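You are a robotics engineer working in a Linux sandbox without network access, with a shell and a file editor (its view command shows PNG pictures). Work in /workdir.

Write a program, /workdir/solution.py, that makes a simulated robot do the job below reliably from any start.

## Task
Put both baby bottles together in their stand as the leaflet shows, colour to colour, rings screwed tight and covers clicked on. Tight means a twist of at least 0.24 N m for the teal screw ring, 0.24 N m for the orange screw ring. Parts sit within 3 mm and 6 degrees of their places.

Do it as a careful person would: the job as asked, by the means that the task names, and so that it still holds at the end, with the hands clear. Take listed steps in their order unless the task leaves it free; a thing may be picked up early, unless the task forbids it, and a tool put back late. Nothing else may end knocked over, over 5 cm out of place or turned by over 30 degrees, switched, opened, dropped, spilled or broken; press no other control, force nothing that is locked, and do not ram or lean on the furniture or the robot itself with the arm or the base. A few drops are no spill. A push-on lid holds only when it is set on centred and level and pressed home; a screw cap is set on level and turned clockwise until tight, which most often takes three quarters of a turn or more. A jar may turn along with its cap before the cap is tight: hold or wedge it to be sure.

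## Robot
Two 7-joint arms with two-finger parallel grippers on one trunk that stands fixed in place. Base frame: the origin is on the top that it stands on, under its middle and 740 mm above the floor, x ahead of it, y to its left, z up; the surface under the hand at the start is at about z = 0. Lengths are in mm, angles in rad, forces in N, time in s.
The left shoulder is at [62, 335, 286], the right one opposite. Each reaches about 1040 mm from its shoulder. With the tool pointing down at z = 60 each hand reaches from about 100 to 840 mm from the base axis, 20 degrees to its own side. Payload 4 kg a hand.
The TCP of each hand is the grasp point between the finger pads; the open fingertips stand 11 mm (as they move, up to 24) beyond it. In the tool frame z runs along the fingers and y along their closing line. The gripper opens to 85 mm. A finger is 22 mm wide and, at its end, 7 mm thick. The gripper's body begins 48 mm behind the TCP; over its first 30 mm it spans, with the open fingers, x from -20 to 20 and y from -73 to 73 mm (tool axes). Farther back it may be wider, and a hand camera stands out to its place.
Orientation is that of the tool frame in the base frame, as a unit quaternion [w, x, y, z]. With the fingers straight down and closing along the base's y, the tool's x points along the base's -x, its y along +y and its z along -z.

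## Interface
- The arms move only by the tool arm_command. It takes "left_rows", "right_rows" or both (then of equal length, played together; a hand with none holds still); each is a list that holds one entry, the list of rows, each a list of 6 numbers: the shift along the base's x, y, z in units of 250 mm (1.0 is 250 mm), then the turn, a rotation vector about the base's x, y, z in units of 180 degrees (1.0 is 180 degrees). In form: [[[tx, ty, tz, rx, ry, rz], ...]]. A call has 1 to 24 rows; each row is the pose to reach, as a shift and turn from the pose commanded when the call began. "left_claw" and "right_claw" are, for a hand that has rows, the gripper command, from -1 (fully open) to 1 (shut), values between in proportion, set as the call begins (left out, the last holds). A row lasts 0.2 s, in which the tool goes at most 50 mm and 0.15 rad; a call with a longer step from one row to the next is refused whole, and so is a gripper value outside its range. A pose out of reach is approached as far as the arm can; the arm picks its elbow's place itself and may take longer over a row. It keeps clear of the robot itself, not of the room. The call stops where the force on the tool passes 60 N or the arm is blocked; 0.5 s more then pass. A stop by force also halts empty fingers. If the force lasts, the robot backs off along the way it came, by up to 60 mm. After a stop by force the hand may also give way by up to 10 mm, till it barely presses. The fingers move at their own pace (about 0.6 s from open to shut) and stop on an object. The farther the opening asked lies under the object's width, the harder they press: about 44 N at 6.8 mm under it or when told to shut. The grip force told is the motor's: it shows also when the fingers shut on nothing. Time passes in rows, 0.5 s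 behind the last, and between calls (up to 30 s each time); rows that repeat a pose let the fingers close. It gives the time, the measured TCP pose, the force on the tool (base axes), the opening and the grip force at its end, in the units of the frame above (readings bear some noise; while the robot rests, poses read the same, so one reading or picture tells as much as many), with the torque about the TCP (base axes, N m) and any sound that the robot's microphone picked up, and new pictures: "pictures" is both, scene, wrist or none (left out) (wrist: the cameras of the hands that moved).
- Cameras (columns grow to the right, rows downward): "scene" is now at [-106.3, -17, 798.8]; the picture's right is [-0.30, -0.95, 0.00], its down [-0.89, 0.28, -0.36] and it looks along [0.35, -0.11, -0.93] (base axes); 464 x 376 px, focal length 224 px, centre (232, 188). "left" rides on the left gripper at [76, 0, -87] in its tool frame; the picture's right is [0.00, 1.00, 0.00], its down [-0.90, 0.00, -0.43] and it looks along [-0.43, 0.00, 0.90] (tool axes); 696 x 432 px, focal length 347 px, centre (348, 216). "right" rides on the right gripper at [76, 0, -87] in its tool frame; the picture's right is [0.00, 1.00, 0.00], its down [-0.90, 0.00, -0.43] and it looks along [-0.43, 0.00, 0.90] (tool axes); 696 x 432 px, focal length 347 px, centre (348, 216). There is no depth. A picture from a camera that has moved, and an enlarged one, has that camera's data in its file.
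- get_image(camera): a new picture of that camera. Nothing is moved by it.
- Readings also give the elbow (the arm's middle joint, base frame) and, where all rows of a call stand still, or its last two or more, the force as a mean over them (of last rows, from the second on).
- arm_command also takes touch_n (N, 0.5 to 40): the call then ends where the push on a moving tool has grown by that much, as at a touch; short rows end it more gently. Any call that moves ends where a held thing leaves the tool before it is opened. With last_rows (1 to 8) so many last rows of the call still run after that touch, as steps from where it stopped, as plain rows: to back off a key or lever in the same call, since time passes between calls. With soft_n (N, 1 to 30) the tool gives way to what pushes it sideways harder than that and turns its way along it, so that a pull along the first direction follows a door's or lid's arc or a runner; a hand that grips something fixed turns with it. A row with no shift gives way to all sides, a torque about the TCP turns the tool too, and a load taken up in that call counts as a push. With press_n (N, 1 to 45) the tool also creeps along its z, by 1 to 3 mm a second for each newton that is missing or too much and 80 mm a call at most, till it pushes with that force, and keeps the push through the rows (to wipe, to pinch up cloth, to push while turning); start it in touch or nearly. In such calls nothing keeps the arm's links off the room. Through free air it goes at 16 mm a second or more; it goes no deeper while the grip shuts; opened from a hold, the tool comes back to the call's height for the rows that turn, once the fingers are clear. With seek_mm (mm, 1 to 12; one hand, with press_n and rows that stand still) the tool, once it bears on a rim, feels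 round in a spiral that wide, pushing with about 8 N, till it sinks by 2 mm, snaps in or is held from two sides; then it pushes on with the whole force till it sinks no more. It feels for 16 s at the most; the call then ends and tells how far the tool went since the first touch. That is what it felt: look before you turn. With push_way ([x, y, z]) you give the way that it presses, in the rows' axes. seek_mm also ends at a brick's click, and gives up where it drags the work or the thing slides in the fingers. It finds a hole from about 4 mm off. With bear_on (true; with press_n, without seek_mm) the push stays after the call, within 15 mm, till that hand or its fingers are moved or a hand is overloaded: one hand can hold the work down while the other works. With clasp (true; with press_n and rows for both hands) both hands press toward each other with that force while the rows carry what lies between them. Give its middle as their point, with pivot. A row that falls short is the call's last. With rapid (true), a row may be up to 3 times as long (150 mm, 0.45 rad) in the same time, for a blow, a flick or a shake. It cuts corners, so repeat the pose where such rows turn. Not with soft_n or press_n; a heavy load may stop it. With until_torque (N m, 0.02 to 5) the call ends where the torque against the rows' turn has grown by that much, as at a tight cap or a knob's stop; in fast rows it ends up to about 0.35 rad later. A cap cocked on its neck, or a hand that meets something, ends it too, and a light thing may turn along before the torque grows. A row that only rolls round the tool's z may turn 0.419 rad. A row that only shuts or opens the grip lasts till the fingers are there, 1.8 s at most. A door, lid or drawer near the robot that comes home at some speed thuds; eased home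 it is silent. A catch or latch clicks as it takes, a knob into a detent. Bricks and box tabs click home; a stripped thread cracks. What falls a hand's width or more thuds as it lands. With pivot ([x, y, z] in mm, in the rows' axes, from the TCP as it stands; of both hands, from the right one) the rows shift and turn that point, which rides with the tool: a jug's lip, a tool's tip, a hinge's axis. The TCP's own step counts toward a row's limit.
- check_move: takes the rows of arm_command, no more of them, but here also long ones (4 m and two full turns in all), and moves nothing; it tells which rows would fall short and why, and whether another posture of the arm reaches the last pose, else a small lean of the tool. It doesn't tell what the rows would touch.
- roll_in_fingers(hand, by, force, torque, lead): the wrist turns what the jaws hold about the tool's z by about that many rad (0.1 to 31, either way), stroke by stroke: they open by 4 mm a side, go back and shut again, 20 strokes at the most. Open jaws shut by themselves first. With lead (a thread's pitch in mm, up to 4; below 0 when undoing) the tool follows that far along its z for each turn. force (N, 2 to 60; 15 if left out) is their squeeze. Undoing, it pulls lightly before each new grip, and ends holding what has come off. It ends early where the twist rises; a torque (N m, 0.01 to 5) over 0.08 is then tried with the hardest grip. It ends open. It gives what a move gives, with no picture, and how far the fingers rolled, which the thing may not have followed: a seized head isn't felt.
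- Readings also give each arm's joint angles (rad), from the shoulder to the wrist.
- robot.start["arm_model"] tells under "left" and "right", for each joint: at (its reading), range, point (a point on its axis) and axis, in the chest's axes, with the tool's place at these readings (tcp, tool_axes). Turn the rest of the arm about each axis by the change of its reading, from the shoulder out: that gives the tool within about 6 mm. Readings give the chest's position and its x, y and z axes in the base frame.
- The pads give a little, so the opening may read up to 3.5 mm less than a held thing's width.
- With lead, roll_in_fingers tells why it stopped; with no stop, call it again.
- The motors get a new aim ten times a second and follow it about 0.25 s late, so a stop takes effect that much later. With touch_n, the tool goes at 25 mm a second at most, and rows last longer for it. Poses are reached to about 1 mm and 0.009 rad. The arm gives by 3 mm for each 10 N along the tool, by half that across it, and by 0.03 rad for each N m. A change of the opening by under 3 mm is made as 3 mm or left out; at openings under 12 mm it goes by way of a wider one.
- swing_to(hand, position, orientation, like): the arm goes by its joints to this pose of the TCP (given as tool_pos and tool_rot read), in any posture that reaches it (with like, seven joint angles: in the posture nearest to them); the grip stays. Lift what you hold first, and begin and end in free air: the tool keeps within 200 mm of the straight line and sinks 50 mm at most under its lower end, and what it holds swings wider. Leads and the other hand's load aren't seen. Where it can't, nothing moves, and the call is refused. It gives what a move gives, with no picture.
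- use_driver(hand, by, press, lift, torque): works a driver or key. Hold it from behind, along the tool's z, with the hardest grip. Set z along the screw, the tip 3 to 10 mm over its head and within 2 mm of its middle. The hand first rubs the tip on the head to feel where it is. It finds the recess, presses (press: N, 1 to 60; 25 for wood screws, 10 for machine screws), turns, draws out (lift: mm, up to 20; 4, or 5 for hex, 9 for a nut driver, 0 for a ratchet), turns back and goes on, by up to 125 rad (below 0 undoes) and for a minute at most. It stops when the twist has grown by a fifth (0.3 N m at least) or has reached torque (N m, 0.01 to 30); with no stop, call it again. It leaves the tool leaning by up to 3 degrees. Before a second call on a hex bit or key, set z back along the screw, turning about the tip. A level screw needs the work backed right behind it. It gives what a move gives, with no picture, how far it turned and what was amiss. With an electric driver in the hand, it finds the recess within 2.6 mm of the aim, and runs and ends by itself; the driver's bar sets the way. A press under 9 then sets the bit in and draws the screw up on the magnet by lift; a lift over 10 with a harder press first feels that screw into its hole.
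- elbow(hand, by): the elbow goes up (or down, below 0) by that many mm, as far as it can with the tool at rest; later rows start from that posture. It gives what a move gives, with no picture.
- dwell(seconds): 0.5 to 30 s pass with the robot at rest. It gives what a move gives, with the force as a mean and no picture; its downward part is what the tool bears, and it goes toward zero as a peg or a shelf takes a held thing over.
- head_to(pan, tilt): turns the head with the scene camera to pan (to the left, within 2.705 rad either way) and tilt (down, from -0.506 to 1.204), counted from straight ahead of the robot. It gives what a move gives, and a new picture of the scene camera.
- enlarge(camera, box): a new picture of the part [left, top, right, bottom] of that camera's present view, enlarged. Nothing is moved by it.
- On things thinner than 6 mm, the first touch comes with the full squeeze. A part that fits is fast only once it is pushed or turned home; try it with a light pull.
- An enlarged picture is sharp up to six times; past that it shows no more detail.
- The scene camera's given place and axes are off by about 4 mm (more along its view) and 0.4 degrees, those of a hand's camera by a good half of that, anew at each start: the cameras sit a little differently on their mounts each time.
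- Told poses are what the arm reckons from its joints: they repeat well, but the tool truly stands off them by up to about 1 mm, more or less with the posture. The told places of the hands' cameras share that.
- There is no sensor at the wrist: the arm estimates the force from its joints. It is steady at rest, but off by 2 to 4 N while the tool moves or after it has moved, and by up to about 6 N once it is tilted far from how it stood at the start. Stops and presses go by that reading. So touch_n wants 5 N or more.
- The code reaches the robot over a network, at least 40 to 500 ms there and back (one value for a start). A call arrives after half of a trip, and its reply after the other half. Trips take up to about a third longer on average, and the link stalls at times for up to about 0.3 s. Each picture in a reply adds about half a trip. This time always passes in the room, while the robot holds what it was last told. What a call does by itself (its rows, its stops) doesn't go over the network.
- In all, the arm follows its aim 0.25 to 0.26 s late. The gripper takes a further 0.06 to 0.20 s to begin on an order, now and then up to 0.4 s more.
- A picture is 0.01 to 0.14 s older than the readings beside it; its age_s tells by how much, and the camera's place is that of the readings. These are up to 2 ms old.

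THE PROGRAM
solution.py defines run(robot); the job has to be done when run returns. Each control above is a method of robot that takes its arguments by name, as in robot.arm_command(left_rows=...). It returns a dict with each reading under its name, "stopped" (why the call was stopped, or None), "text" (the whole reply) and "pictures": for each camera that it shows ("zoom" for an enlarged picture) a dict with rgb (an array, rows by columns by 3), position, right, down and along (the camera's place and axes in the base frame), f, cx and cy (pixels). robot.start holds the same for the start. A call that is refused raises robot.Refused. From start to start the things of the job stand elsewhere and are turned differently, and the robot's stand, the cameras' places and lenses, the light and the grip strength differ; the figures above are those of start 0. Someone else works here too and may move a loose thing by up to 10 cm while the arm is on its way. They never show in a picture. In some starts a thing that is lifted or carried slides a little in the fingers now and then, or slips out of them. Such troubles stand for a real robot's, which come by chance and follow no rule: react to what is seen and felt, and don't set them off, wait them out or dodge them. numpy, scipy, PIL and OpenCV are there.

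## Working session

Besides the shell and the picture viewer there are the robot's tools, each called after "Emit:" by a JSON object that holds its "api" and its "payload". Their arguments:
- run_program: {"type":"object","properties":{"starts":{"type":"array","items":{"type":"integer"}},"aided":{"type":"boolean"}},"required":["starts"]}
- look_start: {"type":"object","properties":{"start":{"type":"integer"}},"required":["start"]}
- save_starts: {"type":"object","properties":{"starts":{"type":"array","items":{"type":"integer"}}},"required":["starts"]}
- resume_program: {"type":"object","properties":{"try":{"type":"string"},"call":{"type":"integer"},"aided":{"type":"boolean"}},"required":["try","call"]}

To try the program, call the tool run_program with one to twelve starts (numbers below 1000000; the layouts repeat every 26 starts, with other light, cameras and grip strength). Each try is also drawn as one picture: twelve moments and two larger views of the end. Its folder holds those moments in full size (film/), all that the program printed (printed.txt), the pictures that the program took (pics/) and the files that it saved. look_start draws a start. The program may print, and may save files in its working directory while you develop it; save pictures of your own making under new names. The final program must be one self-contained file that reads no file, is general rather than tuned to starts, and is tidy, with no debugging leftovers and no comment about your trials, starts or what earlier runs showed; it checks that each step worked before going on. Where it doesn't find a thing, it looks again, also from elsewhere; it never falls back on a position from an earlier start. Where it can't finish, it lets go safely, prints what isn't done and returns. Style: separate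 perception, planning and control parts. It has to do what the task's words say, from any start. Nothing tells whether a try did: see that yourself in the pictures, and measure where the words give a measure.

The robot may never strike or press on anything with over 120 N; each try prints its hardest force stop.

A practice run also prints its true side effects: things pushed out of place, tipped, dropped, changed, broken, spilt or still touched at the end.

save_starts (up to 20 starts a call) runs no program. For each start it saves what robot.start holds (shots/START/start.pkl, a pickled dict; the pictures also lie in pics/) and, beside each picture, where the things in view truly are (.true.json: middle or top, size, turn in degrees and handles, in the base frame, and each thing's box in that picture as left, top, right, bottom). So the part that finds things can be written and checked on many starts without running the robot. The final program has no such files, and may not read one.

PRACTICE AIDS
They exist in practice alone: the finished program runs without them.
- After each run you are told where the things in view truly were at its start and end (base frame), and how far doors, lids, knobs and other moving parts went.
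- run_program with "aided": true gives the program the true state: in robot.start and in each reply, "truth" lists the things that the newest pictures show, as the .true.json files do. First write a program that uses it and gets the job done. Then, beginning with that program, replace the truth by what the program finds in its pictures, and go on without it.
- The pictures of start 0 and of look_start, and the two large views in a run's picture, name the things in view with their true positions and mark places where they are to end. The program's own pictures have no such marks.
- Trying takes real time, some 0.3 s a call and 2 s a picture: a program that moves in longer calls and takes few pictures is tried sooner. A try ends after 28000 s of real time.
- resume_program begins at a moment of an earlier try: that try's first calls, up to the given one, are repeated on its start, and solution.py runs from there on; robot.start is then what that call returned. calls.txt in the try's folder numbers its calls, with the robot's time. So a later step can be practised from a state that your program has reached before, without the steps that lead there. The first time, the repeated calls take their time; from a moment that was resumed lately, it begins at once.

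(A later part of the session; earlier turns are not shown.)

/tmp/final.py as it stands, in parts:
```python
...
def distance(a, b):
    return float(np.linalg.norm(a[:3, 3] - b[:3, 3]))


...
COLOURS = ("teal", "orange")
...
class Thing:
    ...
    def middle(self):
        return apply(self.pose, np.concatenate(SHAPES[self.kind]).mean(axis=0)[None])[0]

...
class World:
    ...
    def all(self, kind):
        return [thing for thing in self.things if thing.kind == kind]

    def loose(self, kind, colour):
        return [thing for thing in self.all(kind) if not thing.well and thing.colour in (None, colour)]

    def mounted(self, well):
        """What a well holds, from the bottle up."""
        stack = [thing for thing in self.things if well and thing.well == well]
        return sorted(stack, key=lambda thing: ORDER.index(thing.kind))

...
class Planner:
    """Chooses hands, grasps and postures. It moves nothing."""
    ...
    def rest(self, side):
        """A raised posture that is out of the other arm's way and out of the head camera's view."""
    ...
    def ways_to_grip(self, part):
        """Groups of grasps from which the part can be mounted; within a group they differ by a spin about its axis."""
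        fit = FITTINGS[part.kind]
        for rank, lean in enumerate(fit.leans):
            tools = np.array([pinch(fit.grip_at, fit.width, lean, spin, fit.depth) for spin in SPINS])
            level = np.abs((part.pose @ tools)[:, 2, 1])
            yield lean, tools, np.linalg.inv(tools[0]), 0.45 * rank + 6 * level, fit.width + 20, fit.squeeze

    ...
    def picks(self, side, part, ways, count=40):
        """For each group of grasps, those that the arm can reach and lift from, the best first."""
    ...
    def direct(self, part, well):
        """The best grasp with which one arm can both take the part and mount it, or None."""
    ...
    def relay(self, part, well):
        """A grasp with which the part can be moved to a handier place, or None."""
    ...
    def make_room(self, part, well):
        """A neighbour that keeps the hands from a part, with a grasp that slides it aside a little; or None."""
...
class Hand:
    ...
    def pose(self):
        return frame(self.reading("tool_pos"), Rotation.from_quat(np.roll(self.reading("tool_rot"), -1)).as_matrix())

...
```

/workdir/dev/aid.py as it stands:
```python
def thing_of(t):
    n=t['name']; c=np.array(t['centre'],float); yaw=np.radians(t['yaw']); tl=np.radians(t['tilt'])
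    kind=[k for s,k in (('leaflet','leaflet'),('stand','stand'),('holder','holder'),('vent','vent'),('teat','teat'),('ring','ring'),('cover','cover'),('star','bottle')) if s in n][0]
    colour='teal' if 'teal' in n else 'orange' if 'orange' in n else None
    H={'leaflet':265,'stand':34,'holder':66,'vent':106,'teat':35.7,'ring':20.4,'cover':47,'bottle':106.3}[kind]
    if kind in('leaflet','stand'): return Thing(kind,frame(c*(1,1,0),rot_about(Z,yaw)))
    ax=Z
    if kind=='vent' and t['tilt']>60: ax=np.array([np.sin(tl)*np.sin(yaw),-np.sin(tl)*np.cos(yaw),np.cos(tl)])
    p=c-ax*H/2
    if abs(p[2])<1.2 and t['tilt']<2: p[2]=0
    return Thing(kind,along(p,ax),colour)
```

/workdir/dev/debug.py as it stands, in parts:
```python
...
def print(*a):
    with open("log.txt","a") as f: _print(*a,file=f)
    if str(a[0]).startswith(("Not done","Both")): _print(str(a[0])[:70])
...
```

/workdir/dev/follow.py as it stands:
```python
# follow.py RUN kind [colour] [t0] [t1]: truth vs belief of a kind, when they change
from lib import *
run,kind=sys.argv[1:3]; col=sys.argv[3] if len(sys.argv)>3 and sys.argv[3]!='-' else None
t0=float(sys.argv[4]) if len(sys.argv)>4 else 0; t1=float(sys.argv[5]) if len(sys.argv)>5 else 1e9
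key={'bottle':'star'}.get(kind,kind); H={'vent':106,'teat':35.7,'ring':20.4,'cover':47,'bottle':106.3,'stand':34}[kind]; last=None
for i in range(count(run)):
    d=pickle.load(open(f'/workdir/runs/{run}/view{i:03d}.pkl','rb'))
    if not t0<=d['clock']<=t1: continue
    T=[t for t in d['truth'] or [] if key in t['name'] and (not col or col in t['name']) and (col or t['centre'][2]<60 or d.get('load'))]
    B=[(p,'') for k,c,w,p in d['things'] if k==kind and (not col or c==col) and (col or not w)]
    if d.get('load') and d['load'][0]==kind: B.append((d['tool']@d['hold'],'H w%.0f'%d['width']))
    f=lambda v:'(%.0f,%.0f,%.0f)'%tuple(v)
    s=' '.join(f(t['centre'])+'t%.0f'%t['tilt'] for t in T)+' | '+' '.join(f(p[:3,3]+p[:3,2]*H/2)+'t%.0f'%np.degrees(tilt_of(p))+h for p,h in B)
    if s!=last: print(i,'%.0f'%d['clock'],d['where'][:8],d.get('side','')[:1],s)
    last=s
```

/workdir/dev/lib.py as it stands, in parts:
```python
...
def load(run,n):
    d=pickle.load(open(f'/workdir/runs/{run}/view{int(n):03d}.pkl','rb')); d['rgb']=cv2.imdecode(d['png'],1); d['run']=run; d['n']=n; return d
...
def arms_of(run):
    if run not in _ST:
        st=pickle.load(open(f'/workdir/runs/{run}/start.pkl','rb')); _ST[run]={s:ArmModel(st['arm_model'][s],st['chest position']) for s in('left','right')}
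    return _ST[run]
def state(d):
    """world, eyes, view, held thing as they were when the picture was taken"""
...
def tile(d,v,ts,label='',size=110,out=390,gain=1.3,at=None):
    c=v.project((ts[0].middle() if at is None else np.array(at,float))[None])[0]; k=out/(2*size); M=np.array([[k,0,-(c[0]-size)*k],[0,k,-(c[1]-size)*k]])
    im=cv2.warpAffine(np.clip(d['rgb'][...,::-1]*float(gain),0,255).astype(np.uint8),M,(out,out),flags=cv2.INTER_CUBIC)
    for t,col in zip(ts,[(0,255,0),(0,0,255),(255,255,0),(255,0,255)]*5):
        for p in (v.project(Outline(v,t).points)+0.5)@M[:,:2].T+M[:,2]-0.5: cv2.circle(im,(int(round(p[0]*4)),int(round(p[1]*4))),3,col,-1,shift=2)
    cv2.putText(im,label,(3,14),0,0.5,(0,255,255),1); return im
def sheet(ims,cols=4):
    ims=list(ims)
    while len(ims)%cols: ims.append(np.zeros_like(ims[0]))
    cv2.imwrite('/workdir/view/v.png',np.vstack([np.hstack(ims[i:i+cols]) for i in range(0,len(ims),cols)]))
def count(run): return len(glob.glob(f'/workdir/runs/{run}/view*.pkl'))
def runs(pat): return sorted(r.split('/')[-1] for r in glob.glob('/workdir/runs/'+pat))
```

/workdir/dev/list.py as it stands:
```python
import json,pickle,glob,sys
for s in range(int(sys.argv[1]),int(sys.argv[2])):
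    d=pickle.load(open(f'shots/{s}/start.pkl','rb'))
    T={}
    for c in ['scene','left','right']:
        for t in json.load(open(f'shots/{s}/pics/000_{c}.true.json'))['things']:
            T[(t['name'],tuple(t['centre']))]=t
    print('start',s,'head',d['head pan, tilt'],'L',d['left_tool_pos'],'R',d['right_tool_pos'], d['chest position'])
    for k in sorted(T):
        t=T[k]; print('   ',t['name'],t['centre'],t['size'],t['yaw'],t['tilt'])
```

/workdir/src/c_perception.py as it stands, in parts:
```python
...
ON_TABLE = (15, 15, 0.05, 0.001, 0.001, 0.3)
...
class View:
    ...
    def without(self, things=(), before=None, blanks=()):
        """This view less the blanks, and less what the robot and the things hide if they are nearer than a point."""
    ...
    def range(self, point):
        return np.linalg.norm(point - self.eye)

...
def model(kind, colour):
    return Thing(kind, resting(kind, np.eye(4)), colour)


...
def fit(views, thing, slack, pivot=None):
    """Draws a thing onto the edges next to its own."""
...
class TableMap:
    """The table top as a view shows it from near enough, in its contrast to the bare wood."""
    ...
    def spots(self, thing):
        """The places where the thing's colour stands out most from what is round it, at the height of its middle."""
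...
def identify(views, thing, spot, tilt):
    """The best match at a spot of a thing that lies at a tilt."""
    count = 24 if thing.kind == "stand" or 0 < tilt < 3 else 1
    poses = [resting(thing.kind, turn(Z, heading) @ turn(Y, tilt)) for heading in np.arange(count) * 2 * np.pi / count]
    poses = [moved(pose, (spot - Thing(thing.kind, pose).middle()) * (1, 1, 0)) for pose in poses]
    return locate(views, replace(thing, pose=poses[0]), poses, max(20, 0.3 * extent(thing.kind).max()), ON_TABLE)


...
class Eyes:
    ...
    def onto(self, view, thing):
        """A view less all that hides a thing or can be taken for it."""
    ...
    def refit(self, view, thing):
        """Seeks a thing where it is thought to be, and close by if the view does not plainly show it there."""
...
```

View /workdir/runs/036_start202/film.png

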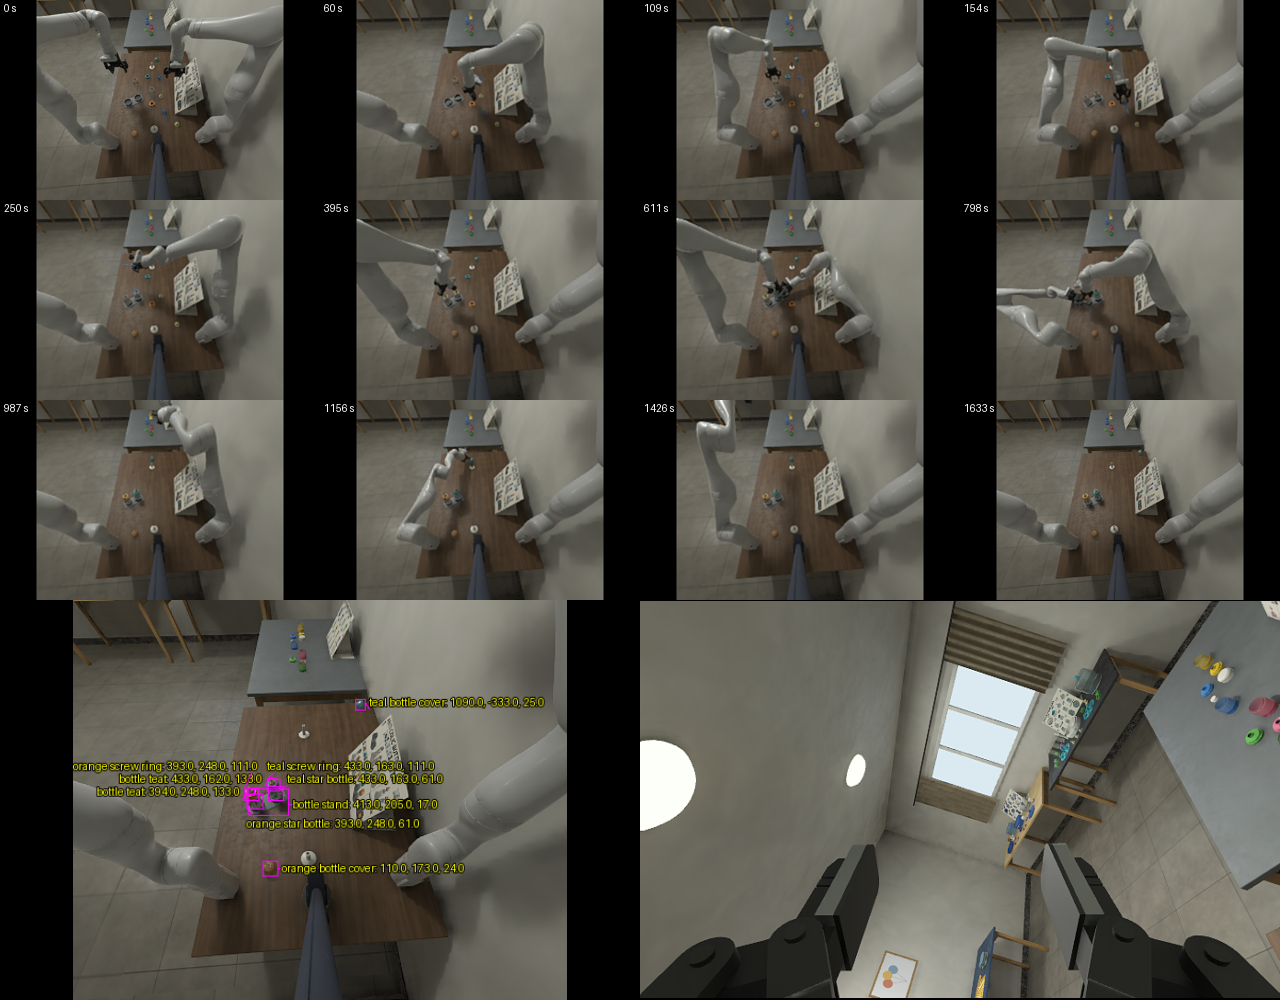

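```bash
cd /workdir/dev; python follow.py 036_start202 cover teal 780 920 | cut -c1-150; cat log.sh; grep -n "" ../runs/036_start202/log.txt | awk -F: '$1>0' | grep -v -E "^\S*\s*(step|twist)" | awk 'length<260' | grep -E "take|cover|grasp|shove" | tail -50 | cut -c1-220
```

```text
79 793 around r (974,-35,24)t0 | (977,-35,23)t0
81 863 take r (974,-35,24)t0 | (978,-36,23)t0
82 874 take r (979,15,24)t0 | 
86 915 take l (979,15,24)t0 | (981,11,23)t0
87 917 take l (979,15,24)t0 | (981,12,23)t0
# usage: log.sh RUN [pattern] [width]: compact log
grep -v "cand " /workdir/runs/$1/log.txt | grep -E "${2:-^[0-9]|^  \[|^[A-Z]}" | sed 's/np.float64//g' | cut -c1-${3:-220}
166:     v122 take:l@1266 | holder,0.84,0.58,0.8 | teal cover,0.8,1.0,0.5
167:     v123 take:l@1267 | holder,0.77,0.42,1.0 | teal cover,0.75,1.0,0.3
168:     v124 take:l@1277 | seated? teal cover,0,0
169:     v125 look_at:l@1280 | holder,0.96,1.0,1.1 | seated? teal cover,0,0
170:     v126 look_at:r@1288 | holder,0.83,1.0,1.8 | seated? teal cover,0,0
171:     v127 look_at:r@1293 | holder,0.95,0.8,0.7 | seated? teal cover,0,0 | [0.79 0.36 0.32 0.27] | flat/propped,0.83,0.0,0.84,0.05 | examine teal cover,array[990.,-25., 18.],0.83,1.0,0.0
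172:1293 s: no way to take the teal cover
173:     v128 look_at:r@1307 | holder,0.99,0.58,0.8 | seated? teal cover,0,0
174:     v129 look_at:r@1312 | holder,0.82,1.0,1.7 | seated? teal cover,0,0
175:     v130 look_at:l@1320 | holder,0.95,1.0,1.8 | seated? teal cover,0,0 | [0.8  0.38 0.29 0.28] | flat/propped,0.84,0.0,0.84,0.04 | examine teal cover,array[986.,-24., 18.],0.84,1.0,0.0
176:     v131 take:r@1350 | holder,0.78,0.28,2.2 | teal cover,0.7,1.0,2.8
177:     v132 take:r@1351 | teal cover,0.65,0.96,1.1
178:     v133 take:r@1362 | seated? teal cover,0,0
179:     v134 look_at:r@1367 | holder,0.99,0.63,1.1 | seated? teal cover,0,0
180:     v135 look_at:l@1378 | holder,0.94,1.0,1.8 | seated? teal cover,0,0
181:     v136 look_at:r@1387 | holder,0.9,1.0,2.9 | seated? teal cover,0,0 | [0.79 0.37 0.3  0.29] | flat/propped,0.78,0.0,0.78,0.03 | examine teal cover,array[988., 25., 26.],0.78,1.0,0.0
182:     v137 take:l@1408 | teal cover,0.67,1.0,1.0
183:     v138 take:l@1409 | teal cover,0.58,1.0,0.6
184:1417 s: the teal cover slipped out of the left hand
185:     v139 look_at:r@1432 | holder,0.91,1.0,1.1 | seated? teal cover,0,0
186:     v140 look_at:l@1442 | holder,0.95,1.0,2.3 | seated? teal cover,0,0
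187:     v141 look_at:l@1447 | holder,1.0,1.0,0.7 | seated? teal cover,0,0 | [0.79 0.36 0.32 0.28] | flat/propped,0.81,0.0,0.81,0.03 | examine teal cover,array[988., 26., 18.],0.81,1.0,0.0
188:     v142 take:l@1458 | holder,1.0,0.21,0.4 | teal cover,0.68,1.0,0.7
189:     v143 take:l@1459 | teal cover,0.58,1.0,0.7
190:     v144 take:l@1468 | held teal cover,False,0.89,0.91,0.73,0.8,0.8
191:1471 s: the teal cover slipped out of the left hand
192:     v145 look_at:l@1478 | holder,0.98,1.0,0.5 | seated? teal cover,0,0
193:     v146 look_at:l@1483 | holder,0.95,1.0,2.1 | seated? teal cover,0,0
194:     v147 look_at:r@1492 | holder,0.85,1.0,1.8 | seated? teal cover,0,0 | [0.39 0.29 0.28] | examine teal cover,array[1161., -33.,  10.],0.17,0.74,1.6 | flat/propped,0.23,1.6,0.26,1.66 | examine teal cover,array[1161
195:     v148 look_at:r@1508 | seated? teal cover,0,0
196:     v149 look_at:l@1518 | seated? teal cover,0,0
197:     v150 look_at:r@1527 | holder,0.99,0.22,1.3 | seated? teal cover,0,0 | [0.34 0.31 0.31 0.3 ] | flat/propped,0.13,1.6,0.35,0.69 | examine teal cover,array[1145., -41., 138.],0.13,1.0,1.6 | examine teal cover,array
198:     v151 orange cover,1.0,1.0,4.8 | holder,1.0,1.0,4.9 | holder,0.97,1.0,6.3 | stand,0.68,0.31,3.9 | seated? teal cover,0.28,0.43
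199:     v152 look_at:r@1554 | seated? teal cover,0,0
200:     v153 look_at:r@1557 | seated? teal cover,0,0
201:     v154 look_at:r@1559 | seated? teal cover,0,0 | [0.82 0.34 0.34 0.33] | examine teal cover,array[1090.,-337.,  26.],0.98,1.0,1.94
202:1559 s: no way to take the teal cover
203:     v155 look_at:r@1567 | seated? teal cover,0,0
204:     v156 look_at:r@1572 | seated? teal cover,0,0
205:     v157 look_at:r@1577 | seated? teal cover,0,0 | [0.8  0.49 0.36 0.32] | examine teal cover,array[1093.,-339.,  26.],0.97,1.0,1.94
206:1577 s: no way to take the teal cover
207:     v158 look_at:r@1590 | seated? teal cover,0,0
208:     v159 look_at:r@1595 | seated? teal cover,0,0
209:     v160 look_at:r@1600 | seated? teal cover,0,0 | [0.82 0.49 0.4  0.34] | examine teal cover,array[1093.,-338.,  26.],0.96,1.0,1.94
210:1600 s: no way to take the teal cover
211:     v161 look_at:r@1610 | seated? teal cover,0,0
212:     v162 look_at:r@1615 | seated? teal cover,0,0
213:     v163 look_at:r@1620 | seated? teal cover,0,0 | [0.82 0.5  0.4  0.33] | examine teal cover,array[1093.,-338.,  26.],0.96,1.0,1.94
214:1620 s: no way to take the teal cover
215:Not done: the cover of the teal bottle, the cover of the orange bottle
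```

```bash
cd /workdir/dev; python - <<'E'
from lib import *
d=load('036_start202',84); w,e,v,h=state(d)
for t in w.things: print(t,t.well,t.pose[:3,3].round())
print(d['clock'])
E
cat debug.py | head -80
```

```text
leaflet None [ 460. -275.    0.]
orange cover None [111. 171.  -0.]
holder None [141.  25.  -0.]
holder None [863.  23.  -0.]
stand None [414. 205.   0.]
teal bottle teal [433. 163.   7.]
orange bottle orange [394. 248.   7.]
vent teal [433. 163.  21.]
vent orange [394. 248.  21.]
teat teal [433. 163. 115.]
teat orange [394. 248. 115.]
teal ring teal [433. 163. 100.]
orange ring orange [394. 248. 100.]
890.2
import pickle,inspect
_print=print
def print(*a):
    with open("log.txt","a") as f: _print(*a,file=f)
    if str(a[0]).startswith(("Not done","Both")): _print(str(a[0])[:70])
LOG=[];SEEN=[];JOB=None;NV=[0]
def DEBUG(*a): print('  [%.0f]'%JOB.link.readings['clock'],*a)
def _flush():
    if SEEN: print('     v%d'%(NV[0]-1),' | '.join(str(x).replace('np.float64','').replace('np.float32','').replace('np.True_','T').replace('np.False_','F').replace("'",'').replace(', ',',').replace('None,','').replace('(','').replace(')','') for x in SEEN if not(isinstance(x,tuple) and len(x)==5 and x[3]<0.2))); SEEN.clear()
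    for t,m,u,c,me in LOG:
        if me>0.5 and NV[0]>1: print('     cand',t,t.middle()[:2].round(),u,'%.2f %.2f c%.1f m%.2f'%(m.score,m.shown,c,me))
    LOG.clear()
def _save(pic,**k):
    _flush()
    d={a:b for a,b in pic.items() if a!='rgb'}; d['png']=cv2.imencode('.png',pic['rgb'])[1]; d.update(k); d['truth']=JOB.link.readings.get('truth')
    d['things']=[(t.kind,t.colour,t.well,t.pose) for t in JOB.world.things]; d['lost']=[(t.kind,t.colour,t.well,t.pose) for t in JOB.world.lost]
    d['clock']=JOB.link.readings['clock']; d['Q']={s:h.joints for s,h in JOB.hands.items()}; d['table']=JOB.world.table and JOB.world.table.pose; d['upset']=JOB.world.upset
    pickle.dump(d,open('view%03d.pkl'%NV[0],'wb')); NV[0]+=1
_look,_mosaic,_init,_report=Job.look,mosaic,Job.__init__,Job.report
def look(self,hand):
    real=self.link.picture; st=inspect.stack(); where=st[1].function if st[1].function not in('check_stand','attempt') else st[2].function
    def picture(cam):
        p=real(cam); _save(p,side=hand.side,tool=hand.pose,width=hand.width,load=hand.load and (hand.load.kind,hand.load.colour),hold=hand.hold,where=where,corr=self.eyes.corrections[hand.side]); SEEN.append('%s:%s@%.0f'%(where,hand.side[0],self.link.readings['clock'])); return p
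    self.link.picture=picture
    try: return _look(self,hand)
    finally: self.link.picture=real
def mosaic(tiles):
    m=_mosaic(tiles); _save(m,where='mosaic'); return m
def init(self,robot):
    global JOB; JOB=self; _init(self,robot); pickle.dump({k:v for k,v in robot.start.items() if k!='pictures'},open('start.pkl','wb'))
def report(self,text): _flush(); _report(self,text)
Job.look,Job.__init__,Job.report=look,init,report
```

```bash
cd /workdir/dev; export OMP_NUM_THREADS=1; cat > t_202.py <<'E'
from lib import *
run=sys.argv[1]; n=int(sys.argv[2]); kind,col=sys.argv[3:5]
d=load(run,n); w,e,v,h=state(d); A=arms_of(run)
Q=dict(d['Q']); P=Planner(A,w,lambda k:Q[k])
for s in Q: Q[s]=P.rest(s)
part=[t for t in w.loose(kind,col)][0]; print(part,part.pose[:3,3],[(str(t),t.pose[:2,3].round()) for t in w.things if t.kind=='holder'],{s:np.linalg.norm((part.pose[:3,3]-A[s].shoulder)[:2]) for s in A})
def show(g): return g and (g.side,g.key[2:],round(g.cost,1),g.lift)
t0=time.time(); print('direct',show(P.direct(part,col)),time.time()-t0)
print('relay',show(P.relay(part,col)),time.time()-t0)
for s in A: print(s,[(g[0].key[2],len(g),g[0].lift) for g in P.picks(s,part,list(P.ways_to_grip(part)))])
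r=P.make_room(part,col); print('room',r and (show(r[0]),r[0].shove,r[1]),time.time()-t0)
w.things=[t for t in w.things if t.kind!='holder']
print('no holder: direct',show(P.direct(part,col)))
for s in A: print(s,[(g[0].key[2],len(g),g[0].lift) for g in P.picks(s,part,list(P.ways_to_grip(part)))])
E
python t_202.py 036_start202 80 cover teal; grep -n "take off" ../runs/036_start202/log.txt; ls ../runs | grep -E "start(20|46|72|98|124|150|176)$"; python follow.py 036_start202 cover teal 0 800 | head; python list.py 20 21 2>/dev/null | head -20
```

```text
teal cover [977.34 -35.33  -0.  ] [('holder', array([141.,  25.])), ('holder', array([864.,  25.]))] {'left': np.float64(987.4445902774336), 'right': np.float64(963.4735134800126)}
direct None 0.4614896774291992
relay None 0.8449399471282959
left []
right []
room (('left', (0.6, np.int64(9)), np.float64(2.3), 110), array([ 0. , 40. ,  0.5]), Thing(kind='holder', pose=array([[  1.  ,  -0.05,   0.  , 863.83],
       [  0.05,   1.  ,   0.  ,  25.25],
       [ -0.  ,  -0.  ,   1.  ,  -0.  ],
       [  0.  ,   0.  ,   0.  ,   1.  ]]), colour=None, well=None, done=False, home=None, doubt=array([[900.,   0.],
       [  0., 900.]]))) 3.0938549041748047
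no holder: direct ('left', (1.1, np.int64(11)), np.float64(7.2), 110)
left [(1.1, 8, 110)]
right [(1.1, 2, 110)]
61:  [327] take off teat None False
024_start20
029_start124
030_start124
031_start124
035_start176
0 9 mosaic  (974,-35,24)t0 | 
1 23 calibrat l (974,-35,24)t0 | (977,-30,23)t0
32 225 look_at r (974,-35,24)t0 | (974,-36,23)t0
33 236 take r (974,-35,24)t0 | (977,-35,23)t0
```

```bash
cd /workdir/runs/036_start202; ls | grep -v view; awk '{ if ($0 ~ / 14(09|1[0-9]|59|6[0-9]|7[0-2])\./) print }' calls.txt | cut -c1-330 | head -40; tail -3 calls.txt | cut -c1-200
```

```text
calls.txt
film
film.png
log.txt
pics
printed.txt
solution.py
start.pkl
766 1409.2 s arm_command
767 1409.3 s get_image
768 1411.7 s arm_command
769 1413.8 s arm_command
770 1415.0 s arm_command
771 1417.2 s arm_command
772 1418.8 s arm_command
788 1459.0 s get_image
789 1461.3 s arm_command
790 1462.3 s arm_command
791 1463.3 s arm_command
792 1464.7 s arm_command
793 1465.9 s arm_command
794 1468.3 s arm_command
795 1468.4 s get_image
796 1471.0 s swing_to
797 1472.6 s arm_command
856 1620.2 s get_image
857 1629.1 s arm_command
858 1632.9 s swing_to
```

```bash
cd /workdir/dev; sh log.sh 036_start188 "" 250 | awk '/teat slipped/{f=1} f' | head -75
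```

```text
331 s: the teat slipped out of the right hand
840 s: the stand is not to be found
  [1075] lower teat [-0.2  0.   7.5] [-0.4 -0.8 -0.4] 27.9 13.6
  [1078] lower teat [-0.3 -0.6 -0.9] [-0.8 -0.4  0.1] 29.3 0.0
1083 s: the teat of the orange bottle is in place
  [1114] lower teal ring [ 0.6  0.2 -0.4] [ 2.6 -1.5  1.6] 52.1 16.4
  [1147] stroke 5.2 3.8 1.6 47.1
  [1176] stroke 10.4 9.4 1.7 47.1
  [1240] twist 0.79 0.22 [ 0.35 -0.21 -1.08] [-0.04 -0.26  0.61] 41.4 41.6 52.8 52.1
1240 s: the teal ring took a twist of 0.79 N m
1261 s: the ring of the teal bottle is in place
  [1289] lower orange ring [ 0.3 -0.3  0. ] [ 0.  -3.5  1.1] 52.1 19.1
  [1325] stroke 5.2 4.7 1.0 48.1
  [1354] stroke 10.4 10.9 2.5 47.1
  [1404]    step [ 0.002  0.005 -0.037] [-1.3 -0.1  0.1] 0.52 53.2 52.8
  [1417] twist 0.67 0.3 [ 0.43 -0.31 -0.96] [-0.19 -0.03  0.75] 41.7 41.5 53.2 52.8
1417 s: the orange ring took a twist of 0.67 N m
1436 s: the ring of the orange bottle is in place
  [1468] lower teal cover [-0.5  0.3 -0.4] [ 1.2 -2.8  2.8] 53.2 11.5
  [1485] click 155.18646796935667 ['snap']
1485 s: the cover of the teal bottle is in place
  [1515] lower orange cover [-0.2  0.6 -0.4] [ 0.8 -3.1  1.9] 53.2 13.4
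  [1532] click 155.48646796935668 ['snap']
1532 s: the cover of the orange bottle is in place
Both bottles are put together.
```

```bash
cd /workdir/dev; sh log.sh 036_start188 "." 330 | awk '/teat slipped/{f=1} f' | head -24;  python follow.py 036_start188 stand - 300 1100 | head -30; python follow.py 036_start188 teat - 300 1100 | head
```

```text
331 s: the teat slipped out of the right hand
     v49 put_down:r@336 | held teat,False,1.0,1.0,0.49,0.4,0.7
     v50 put_down:r@345 | holder,1.0,0.29,2.2 | seated? teat,0,0
     v51 look_at:r@351 | holder,1.0,0.61,1.0 | orange cover,0.92,1.0,0.2 | stand,0.69,0.29,0.9 | seated? teat,0,0
     v52 look_at:l@360 | orange ring,1.0,1.0,2.6 | holder,0.86,0.67,1.8 | orange cover,0.94,1.0,2.4 | teal cover,0.67,1.0,2.9 | stand,0.41,0.64,4.6
     v53 look_at:l@368 | orange ring,0.99,0.42,0.5 | holder,0.88,1.0,1.6 | orange cover,0.77,1.0,0.7 | [0.78 0.4  0.31] | examine teat,array[301.,-30., 10.],0.93,1.0,0.0
     v54 look_at:l@371 | orange ring,1.0,0.89,0.1 | orange cover,0.69,0.84,1.7 | teal cover,0.86,1.0,0.6 | teat,0.81,1.0,0.6
     v55 look_at:r@379 | teal ring,0.98,1.0,0.7 | orange cover,0.7,1.0,1.6 | teal cover,0.73,1.0,0.7
     v56 look_at:l@392 | orange ring,1.0,1.0,0.8 | teal ring,0.76,1.0,1.9 | teal cover,0.84,0.82,1.2
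     v57 orange ring,1.0,1.0,12.9 | holder,1.0,1.0,15.0 | teal ring,1.0,1.0,12.2 | holder,0.95,1.0,8.6 | orange cover,1.0,1.0,12.9 | teal cover,0.94,1.0,12.7 | teat,1.0,1.0,13.7
     v58 look_at:r@422
     v59 look_at:r@426
     v60 look_at:r@429
     v61 look_at:l@445 | teal ring,0.99,1.0,0.4 | orange cover,0.86,0.73,1.2 | teal cover,0.7,1.0,0.3 | teat,0.93,1.0,1.5
     v62 look_at:l@450 | orange ring,0.79,1.0,1.1 | teal ring,0.99,1.0,0.3 | holder,0.94,1.0,2.6 | teal cover,0.96,1.0,0.3 | teat,0.91,1.0,2.2
     v63 look_at:r@459 | teal ring,0.99,1.0,0.9 | holder,0.8,0.37,3.9 | teal cover,0.73,1.0,0.6
     v64 look_at:r@462 | teal ring,0.95,1.0,0.3 | orange cover,0.87,1.0,0.9 | teal cover,0.84,0.68,0.4 | teat,0.9,0.96,1.1
     v65 look_at:l@472 | orange ring,0.96,1.0,2.1 | holder,0.95,1.0,4.5 | teal ring,0.98,0.67,0.4 | orange cover,0.73,1.0,0.2 | teal cover,0.94,1.0,0.6 | teat,0.95,0.57,0.3
     v66 look_at:l@481 | orange ring,0.99,1.0,0.9 | teal ring,0.56,1.0,1.9 | teal cover,0.95,1.0,1.2
     v67 look_at:r@497
     v68 look_at:r@503
     v69 look_at:r@508
     v70 look_at:l@519 | teal ring,1.0,1.0,0.8 | holder,0.98,0.35,1.9 | orange cover,0.82,0.56,0.9 | teal cover,0.93,1.0,0.9 | teat,0.97,0.54,1.1
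     v71 look_at:r@526 | teal ring,0.97,1.0,1.3 | teal cover,0.89,0.27,1.2
45 308 mount r (508,135,17)t0 | (507,136,17)t0
53 368 look_at l (508,135,17)t0 | 
129 1052 take r (508,135,17)t0 | (508,134,17)t0
133 1068 lower r (508,135,17)t0 | (507,136,17)t0
134 1071 lower r (508,135,17)t0 | (506,137,17)t0
45 308 mount r (297,-122,18)t0 | (296,-122,18)t0
48 328 take r (463,153,134)t0 (297,-122,129)t1 | (296,-122,128)t0H w25
49 336 put_down r (463,153,134)t0 (284,-19,128)t1 | (282,-20,127)t0H w25
50 345 put_down r (302,-30,18)t0 | 
54 371 look_at l (302,-30,18)t0 | (302,-29,18)t0
63 459 look_at r (302,-30,18)t0 | (301,-29,18)t0
65 472 look_at l (302,-30,18)t0 | (302,-29,18)t0
76 568 look_at r (302,-30,18)t0 | (301,-29,18)t0
82 624 look_at r (302,-30,18)t0 | (302,-29,18)t0
128 1043 look_at r (302,-30,18)t0 | (301,-29,18)t0
```

```bash
cd /workdir/dev; sh log.sh 036_start186 "" 220 | head -70;  sh log.sh 036_start202 "." 200 | grep -A4 -B3 "take off"
```

```text
  [35] calibrate left orange ring [8.1649e+02 1.3151e+02 9.5000e-01 7.4000e-01 2.3100e+00] [-0.79 -0.13  0.95  0.23  0.3  -0.04  0.56 -0.17 -0.91] [((0.98), (1.0)), ((0.89), (1.0)), ((0.92), (1.0))]
  [56] calibrate right orange ring [ 8.1584e+02  1.3131e+02 -5.4000e-01 -3.8000e-01 -2.5500e+00] [-0.21  0.39  0.23  0.35 -0.16 -1.52 -0.14 -0.23  1.29] [((0.99), (1.0)), ((0.99), (1.0)), ((0.97), (1.0))]
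56 s: the right camera's views of the orange ring do not agree
  [82] calibrate right teat [ 4.3479e+02 -8.1760e+01 -1.0200e+00 -1.6000e-01  3.2000e-01] [-0.06 -0.6  -1.51  0.57  0.29  3.26 -0.51  0.31 -1.74] [((1.0), (1.0)), ((1.0), (1.0)), ((1.0), (1.0))]
82 s: the right camera's views of the teat do not agree
  [108] calibrate right teat [ 7.1118e+02  3.1060e+01 -1.5800e+00 -1.4000e-01  1.5300e+00] [ 0.08 -0.12 -0.38 -0.42 -0.01  1.25  0.34  0.13 -0.87] [((0.99), (1.0)), ((1.0), (1.0)), ((1.0), (1.0))]
  [144] lower teal bottle [0.4 0.3 0.7] [-0.3 -1.3  2.4] 38.3 11.4
149 s: the bottle of the teal bottle is in place
  [176] lower orange bottle [-0.1 -0.2 -0.1] [ 0.  -0.1  1.3] 38.3 14.5
180 s: the bottle of the orange bottle is in place
  [222] lower vent [-0.3  0.3 -1. ] [-1.4 -1.4 -0.1] 36.3 11.2
226 s: the vent of the teal bottle is in place
  [325] lower vent [ 0.5 -0.3 -0.6] [-1.2 -1.5 -0.5] 35.6 9.2
330 s: the vent of the orange bottle is in place
  [359] lower teat [0.8 0.4 8.3] [-2.2 -0.5  0.8] 25.1 4.2
  [361] lower teat [-0.  -0.7 -0.9] [-1.  -1.9  1. ] 29.0 0.4
365 s: the teat of the teal bottle is in place
  [393] lower teat [1.  0.5 3.5] [-1.4 -1.1  0.8] 24.4 3.8
397 s: the teat of the orange bottle is in place
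  [429] lower teal ring [ 0.1  0.  -0.3] [-1.4 -1.2  0.8] 52.5 18.4
  [465] stroke 5.2 4.3 1.8 47.9
  [494] stroke 10.4 9.3 1.5 47.2
  [551]    step [ 0.     0.    -0.054] [ 0.9 -0.1 -0.1] -0.23 52.8 52.8
  [555]    step [-0.005 -0.006 -0.126] [ 0.5  0.5 -0.1] 0.0 52.8 52.5
  [559]    step [-0.004 -0.001 -0.186] [0.9 0.8 0.4] 0.08 52.8 52.1
  [563]    step [-0.006 -0.001 -0.233] [1.3 0.9 0.9] -0.42 52.8 52.1
  [572] twist -0.13 0.68 [1.11 0.14 0.26] [ 0.12  0.27 -0.27] 31.7 30.1 52.8 52.1
  [582]    step [-0.006 -0.004 -0.067] [ 1.  -0.4 -0.2] -0.93 52.8 52.8
  [586]    step [-0.006 -0.004 -0.129] [ 0.5  0.4 -0.2] -1.14 52.8 52.5
  [590]    step [-0.006  0.001 -0.187] [0.8 1.2 0.1] -0.95 52.8 52.1
  [594]    step [-0.004  0.    -0.235] [1.  1.3 0.2] -0.4 52.8 52.1
  [602] twist -0.03 0.68 [0.83 0.18 0.02] [ 0.2   0.44 -0.4 ] 32.1 29.6 52.8 52.1
  [612]    step [ 0.002  0.006 -0.06 ] [ 0.7 -0.4  0.1] 0.07 52.8 52.8
  [616]    step [ 0.     0.008 -0.12 ] [ 0.6  0.  -0.2] -0.05 52.8 52.5
  [620]    step [-0.001  0.    -0.176] [0.7 0.9 0.1] -0.81 52.8 52.1
  [623]    step [ 0.002  0.007 -0.23 ] [ 0.9  1.1 -0.3] 0.41 52.8 52.1
  [632] twist -0.03 0.68 [ 1.25 -0.44 -0.15] [ 0.14  0.74 -0.17] 31.9 29.6 52.8 52.1
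  [641]    step [-0.002 -0.001 -0.059] [ 0.1 -0.1  0.2] -1.06 52.8 52.8
  [645]    step [-0.005  0.001 -0.127] [0.3 0.7 0.2] -0.89 52.8 52.5
  [649]    step [-0.003  0.    -0.176] [0.2 0.9 0.2] 0.21 52.8 52.1
  [653]    step [ 0.004 -0.    -0.227] [0.3 1.2 0.1] 0.47 52.8 52.1
  [661] twist -0.13 0.68 [ 0.78  0.04 -1.  ] [0.19 0.17 0.85] 31.5 29.6 52.8 52.1
  [671]    step [-0.003  0.003 -0.062] [-0.2  0.2 -0.2] -0.99 52.8 52.8
  [675]    step [-0.001  0.005 -0.125] [ 0.1  0.5 -0.3] -0.11 52.8 52.5
  [679]    step [-0.003 -0.    -0.183] [ 0.   1.3 -0.1] 0.25 52.8 52.1
  [683]    step [ 0.     0.003 -0.228] [ 0.3  1.4 -0.1] -0.74 52.8 52.5
  [691] twist -0.08 0.68 [ 0.97  0.23 -0.25] [ 0.29  0.11 -0.12] 31.5 29.4 52.8 52.1
  [701]    step [ 0.004 -0.002 -0.065] [-0.3 -0.1 -0.8] -0.94 52.8 52.8
  [705]    step [ 0.002 -0.003 -0.126] [-0.3  0.5 -0.5] -0.03 52.8 52.5
  [709]    step [ 0.002  0.001 -0.179] [ 0.2  0.9 -0.4] 0.51 52.8 52.1
  [713]    step [-0.002 -0.001 -0.231] [ 0.4  1.8 -0.3] -0.66 52.8 52.5
  [721] twist 0.08 0.68 [ 0.76  0.37 -0.09] [ 0.15  0.2  -0.1 ] 31.7 29.8 52.8 52.5
748 s: the teal ring took only 0.08 N m
  [780] stroke 5.2 4.2 0.1 47.2
  [801] stroke 7.2 5.1 -0.2 47.5
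  [849]    step [-0.005  0.003 -0.042] [-0.3  0.2  0. ] 0.23 52.8 52.8
  [853]    step [ 0.     0.004 -0.111] [-0.3  0.3  0. ] 0.07 52.8 52.8
  [856]    step [-0.004  0.005 -0.172] [-0.1  0.4  0. ] 0.48 52.8 52.8
  [860]    step [-0.003  0.002 -0.242] [0.2 0.4 0.1] 0.09 52.8 52.5
  [869] twist -0.26 0.67 [1.1  0.05 0.04] [-0.02  0.33 -0.24] 31.4 31.1 52.8 52.5
  [888] twist 0.49 0.67 [ 0.6   0.36 -1.38] [0.23 0.22 0.82] 31.8 32.0 52.8 52.8
888 s: the teal ring took a twist of 0.49 N m
909 s: the ring of the teal bottle is in place
  [942] lower orange ring [ 0.1 -0.  -0.6] [2.6 0.  2. ] 52.8 19.2
  [980] stroke 5.2 4.4 1.3 47.5
  [1008] stroke 10.4 8.9 1.2 47.5
  [1063]    step [ 0.003 -0.006 -0.047] [0.1 0.6 0.4] 0.26 53.1 52.5
  [1067]    step [ 0.005 -0.007 -0.103] [0.5 0.5 0.6] 0.22 53.1 52.1
  [1079] twist 0.47 0.17 [ 0.06  0.07 -0.58] [0.36 0.34 0.75] 31.7 30.7 53.5 52.5
1079 s: the orange ring took a twist of 0.47 N m
     v45 mount:r@309 | set teat,1.0,1.0,[-0.1,-0.4,-0.0]
310 s: the teat of the teal bottle is in place
     v46 take:l@325 | teat,1.0,1.0,1.0
  [327] take off teat None False
     v47 take:l@327 | teat,0.09,1.0,1.3 | seated? teat,0,0
     v48 look_at:l@332 | orange cover,0.83,1.0,4.9 | holder,0.95,1.0,1.3 | orange ring,0.95,0.8,3.0 | seated? teat,0,0
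     v49 look_at:r@342 | seated? teat,0,0
     v50 look_at:r@345 | holder,0.92,1.0,2.9 | seated? teat,0,0 | [0.73] | flat/propped,0.88,0.0,0.89,0.03 | examine teat,array[ 193.,-241.,  10.],0.88,0.86,0.0
```

```bash
cd /workdir/dev; grep -c "took only" ../runs/03[1-6]*/log.txt | grep -v ":0"; cat t_slips.py; python - <<'E'
from lib import *
import collections
R=collections.defaultdict(list)
for run in runs('034*')+runs('036*')+runs('035*'):
    for i in range(count(run)):
        d=pickle.load(open(f'/workdir/runs/{run}/view{i:03d}.pkl','rb'))
        if d.get('load') and d['where']=='take' and d['load'][0] in('cover',):
            R[round(np.arccos(np.clip(-d['hold'][2,2],-1,1)),1)].append((round(d['width'],1),run[-3:]))
for k in sorted(R): print(k,R[k] if k>0.5 else sorted(w for w,_ in R[k]))
E
```

```text
../runs/031_start106/log.txt:1
../runs/032_start120/log.txt:2
../runs/036_start186/log.txt:1
from lib import *
import re,collections
takes=collections.Counter(); slips=collections.Counter()
for run in sum((runs(p) for p in sys.argv[1:]),[]):
    L=open(f'/workdir/runs/{run}/log.txt').read().splitlines()
    calls=[l.split() for l in open(f'/workdir/runs/{run}/calls.txt')]; calls=[(float(c[1]),c[3]) for c in calls if len(c)>3]
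    V=[pickle.load(open(f,'rb')) for f in sorted(glob.glob(f'/workdir/runs/{run}/view*.pkl'))]
    for v in V:
        if v.get('load') and v['where']=='take': takes[v['load'][0]]+=1
    inj=[float(re.search(r'\[(\d+)\]$',l).group(1)) for l in L if l.startswith('INJECT drop')]
    for l in L:
        m=re.match(r'(\d+) s: the (.*) slipped out',l)
        if m and not any(0<=float(m.group(1))-t<8 for t in inj):
            t=float(m.group(1)); kind=m.group(2).split()[-1]; slips[kind]+=1
            v=[v for v in V if v['clock']<=t+0.5][-1]; c=[c for c in calls if c[0]<=t+0.5][-2:]
            ax=v['hold'][:3,2] if v.get('load') else None
            print(run,int(t),kind,'last look',v['where'],'%.0fs ago'%(t-v['clock']),'held' if v.get('load') else 'not held','w%.1f'%v['width'],'lean %.0f'%np.degrees(np.arccos(-ax[2])) if ax is not None else '', [x[1][:5] for x in c])
print(takes,slips)
0.0 [50.7, 50.7, 50.7, 50.8, 50.8, 50.8, 50.8, 50.8, 51.1, 51.1, 51.1, 51.1, 51.2, 51.2, 51.2, 51.2, 51.2, 51.2, 51.2, 51.2, 51.2, 51.3, 51.3, 51.3, 51.5, 51.5, 51.5, 51.6, 51.6, 51.7, 51.7, 51.7, 51.7, 52.1]
0.3 [50.7, 50.7, 50.8, 50.8, 50.8, 50.8, 50.9, 51.1, 51.1, 51.1, 51.1, 51.1, 51.1, 51.2, 51.2, 51.2, 51.2, 51.3, 51.3, 51.3, 51.5, 51.5, 51.5, 51.5, 51.6, 51.7, 51.7, 51.7]
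0.6 [(51.3, '143'), (51.6, '148'), (50.4, '201'), (51.1, '167'), (51.2, '175')]
0.8 [(50.7, '193')]
0.9 [(51.2, '202')]
1.1 [(51.2, '157'), (51.7, '166')]
1.3 [(51.3, '142')]
```

```bash
cd /workdir/dev; python - <<'E'
from lib import *
run='036_start188'; d0=load(run,51); w0=state(d0)[0]; st=w0.all('stand')[0]; ims=[]
for n in (51,52,54,55,56,57,62,65):
    d=load(run,n); w,e,v,h=state(d); e.world=w0
    vv=e.onto(v,st); m=fit([vv],st,ON_TABLE); tops=[e.refit(v,w0.mounted(c)[-1]) for c in COLOURS]
    bare=v.without(w.things,st.middle()); m2=identify([bare],st,st.middle(),0)
    print(n,'fit %.2f %.2f'%(m.score,m.shown),'tops',[(round(t.score,2),round(t.shown,2)) for t in tops],'bare %.2f %.2f d%.0f'%(m2.score,m2.shown,distance(m2.pose,st.pose)),'range %.0f'%v.range(st.middle()), 'spots',[np.linalg.norm(s-st.middle()).round() for s in TableMap(v,w.table,w.things).spots(model('stand',None))])
    ims.append(tile(d,v,[replace(st,pose=m.pose)],str(n),size=160,out=320,gain=1.5))
sheet(ims,4)
E
```

```text
51 fit 0.69 0.29 tops [(np.float64(1.0), np.float64(0.31)), (0, 0)] bare 0.71 0.25 d1 range 423 spots [np.float64(697.0), np.float64(508.0), np.float64(90.0), np.float64(154.0)]
52 fit 0.41 0.64 tops [(np.float64(0.94), np.float64(1.0)), (np.float64(0.42), np.float64(1.0))] bare 0.44 0.59 d6 range 542 spots [np.float64(118.0), np.float64(141.0)]
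54 fit 0.85 0.41 tops [(np.float64(1.0), np.float64(1.0)), (np.float64(1.0), np.float64(1.0))] bare 0.40 1.00 d4 range 338 spots [np.float64(9.0), np.float64(385.0)]
55 fit 0.76 0.36 tops [(np.float64(0.98), np.float64(1.0)), (np.float64(1.0), np.float64(1.0))] bare 0.40 1.00 d6 range 337 spots [np.float64(136.0), np.float64(25.0), np.float64(119.0)]
56 fit 0.61 0.59 tops [(np.float64(1.0), np.float64(1.0)), (np.float64(0.93), np.float64(1.0))] bare 0.52 1.00 d1 range 339 spots [np.float64(214.0), np.float64(27.0), np.float64(392.0)]
57 fit 0.74 0.34 tops [(np.float64(1.0), np.float64(1.0)), (np.float64(1.0), np.float64(1.0))] bare 0.57 1.00 d12 range 1009 spots [np.float64(667.0), np.float64(132.0), np.float64(21.0), np.float64(729.0), np.float64(422.0), np.float64(545.0)]
62 fit 0.91 0.36 tops [(np.float64(0.92), np.float64(1.0)), (np.float64(1.0), np.float64(1.0))] bare 0.48 1.00 d1 range 340 spots [np.float64(7.0), np.float64(128.0), np.float64(112.0)]
65 fit 0.90 0.35 tops [(np.float64(0.94), np.float64(1.0)), (np.float64(1.0), np.float64(1.0))] bare 0.54 1.00 d2 range 327 spots [np.float64(15.0), np.float64(121.0)]
```

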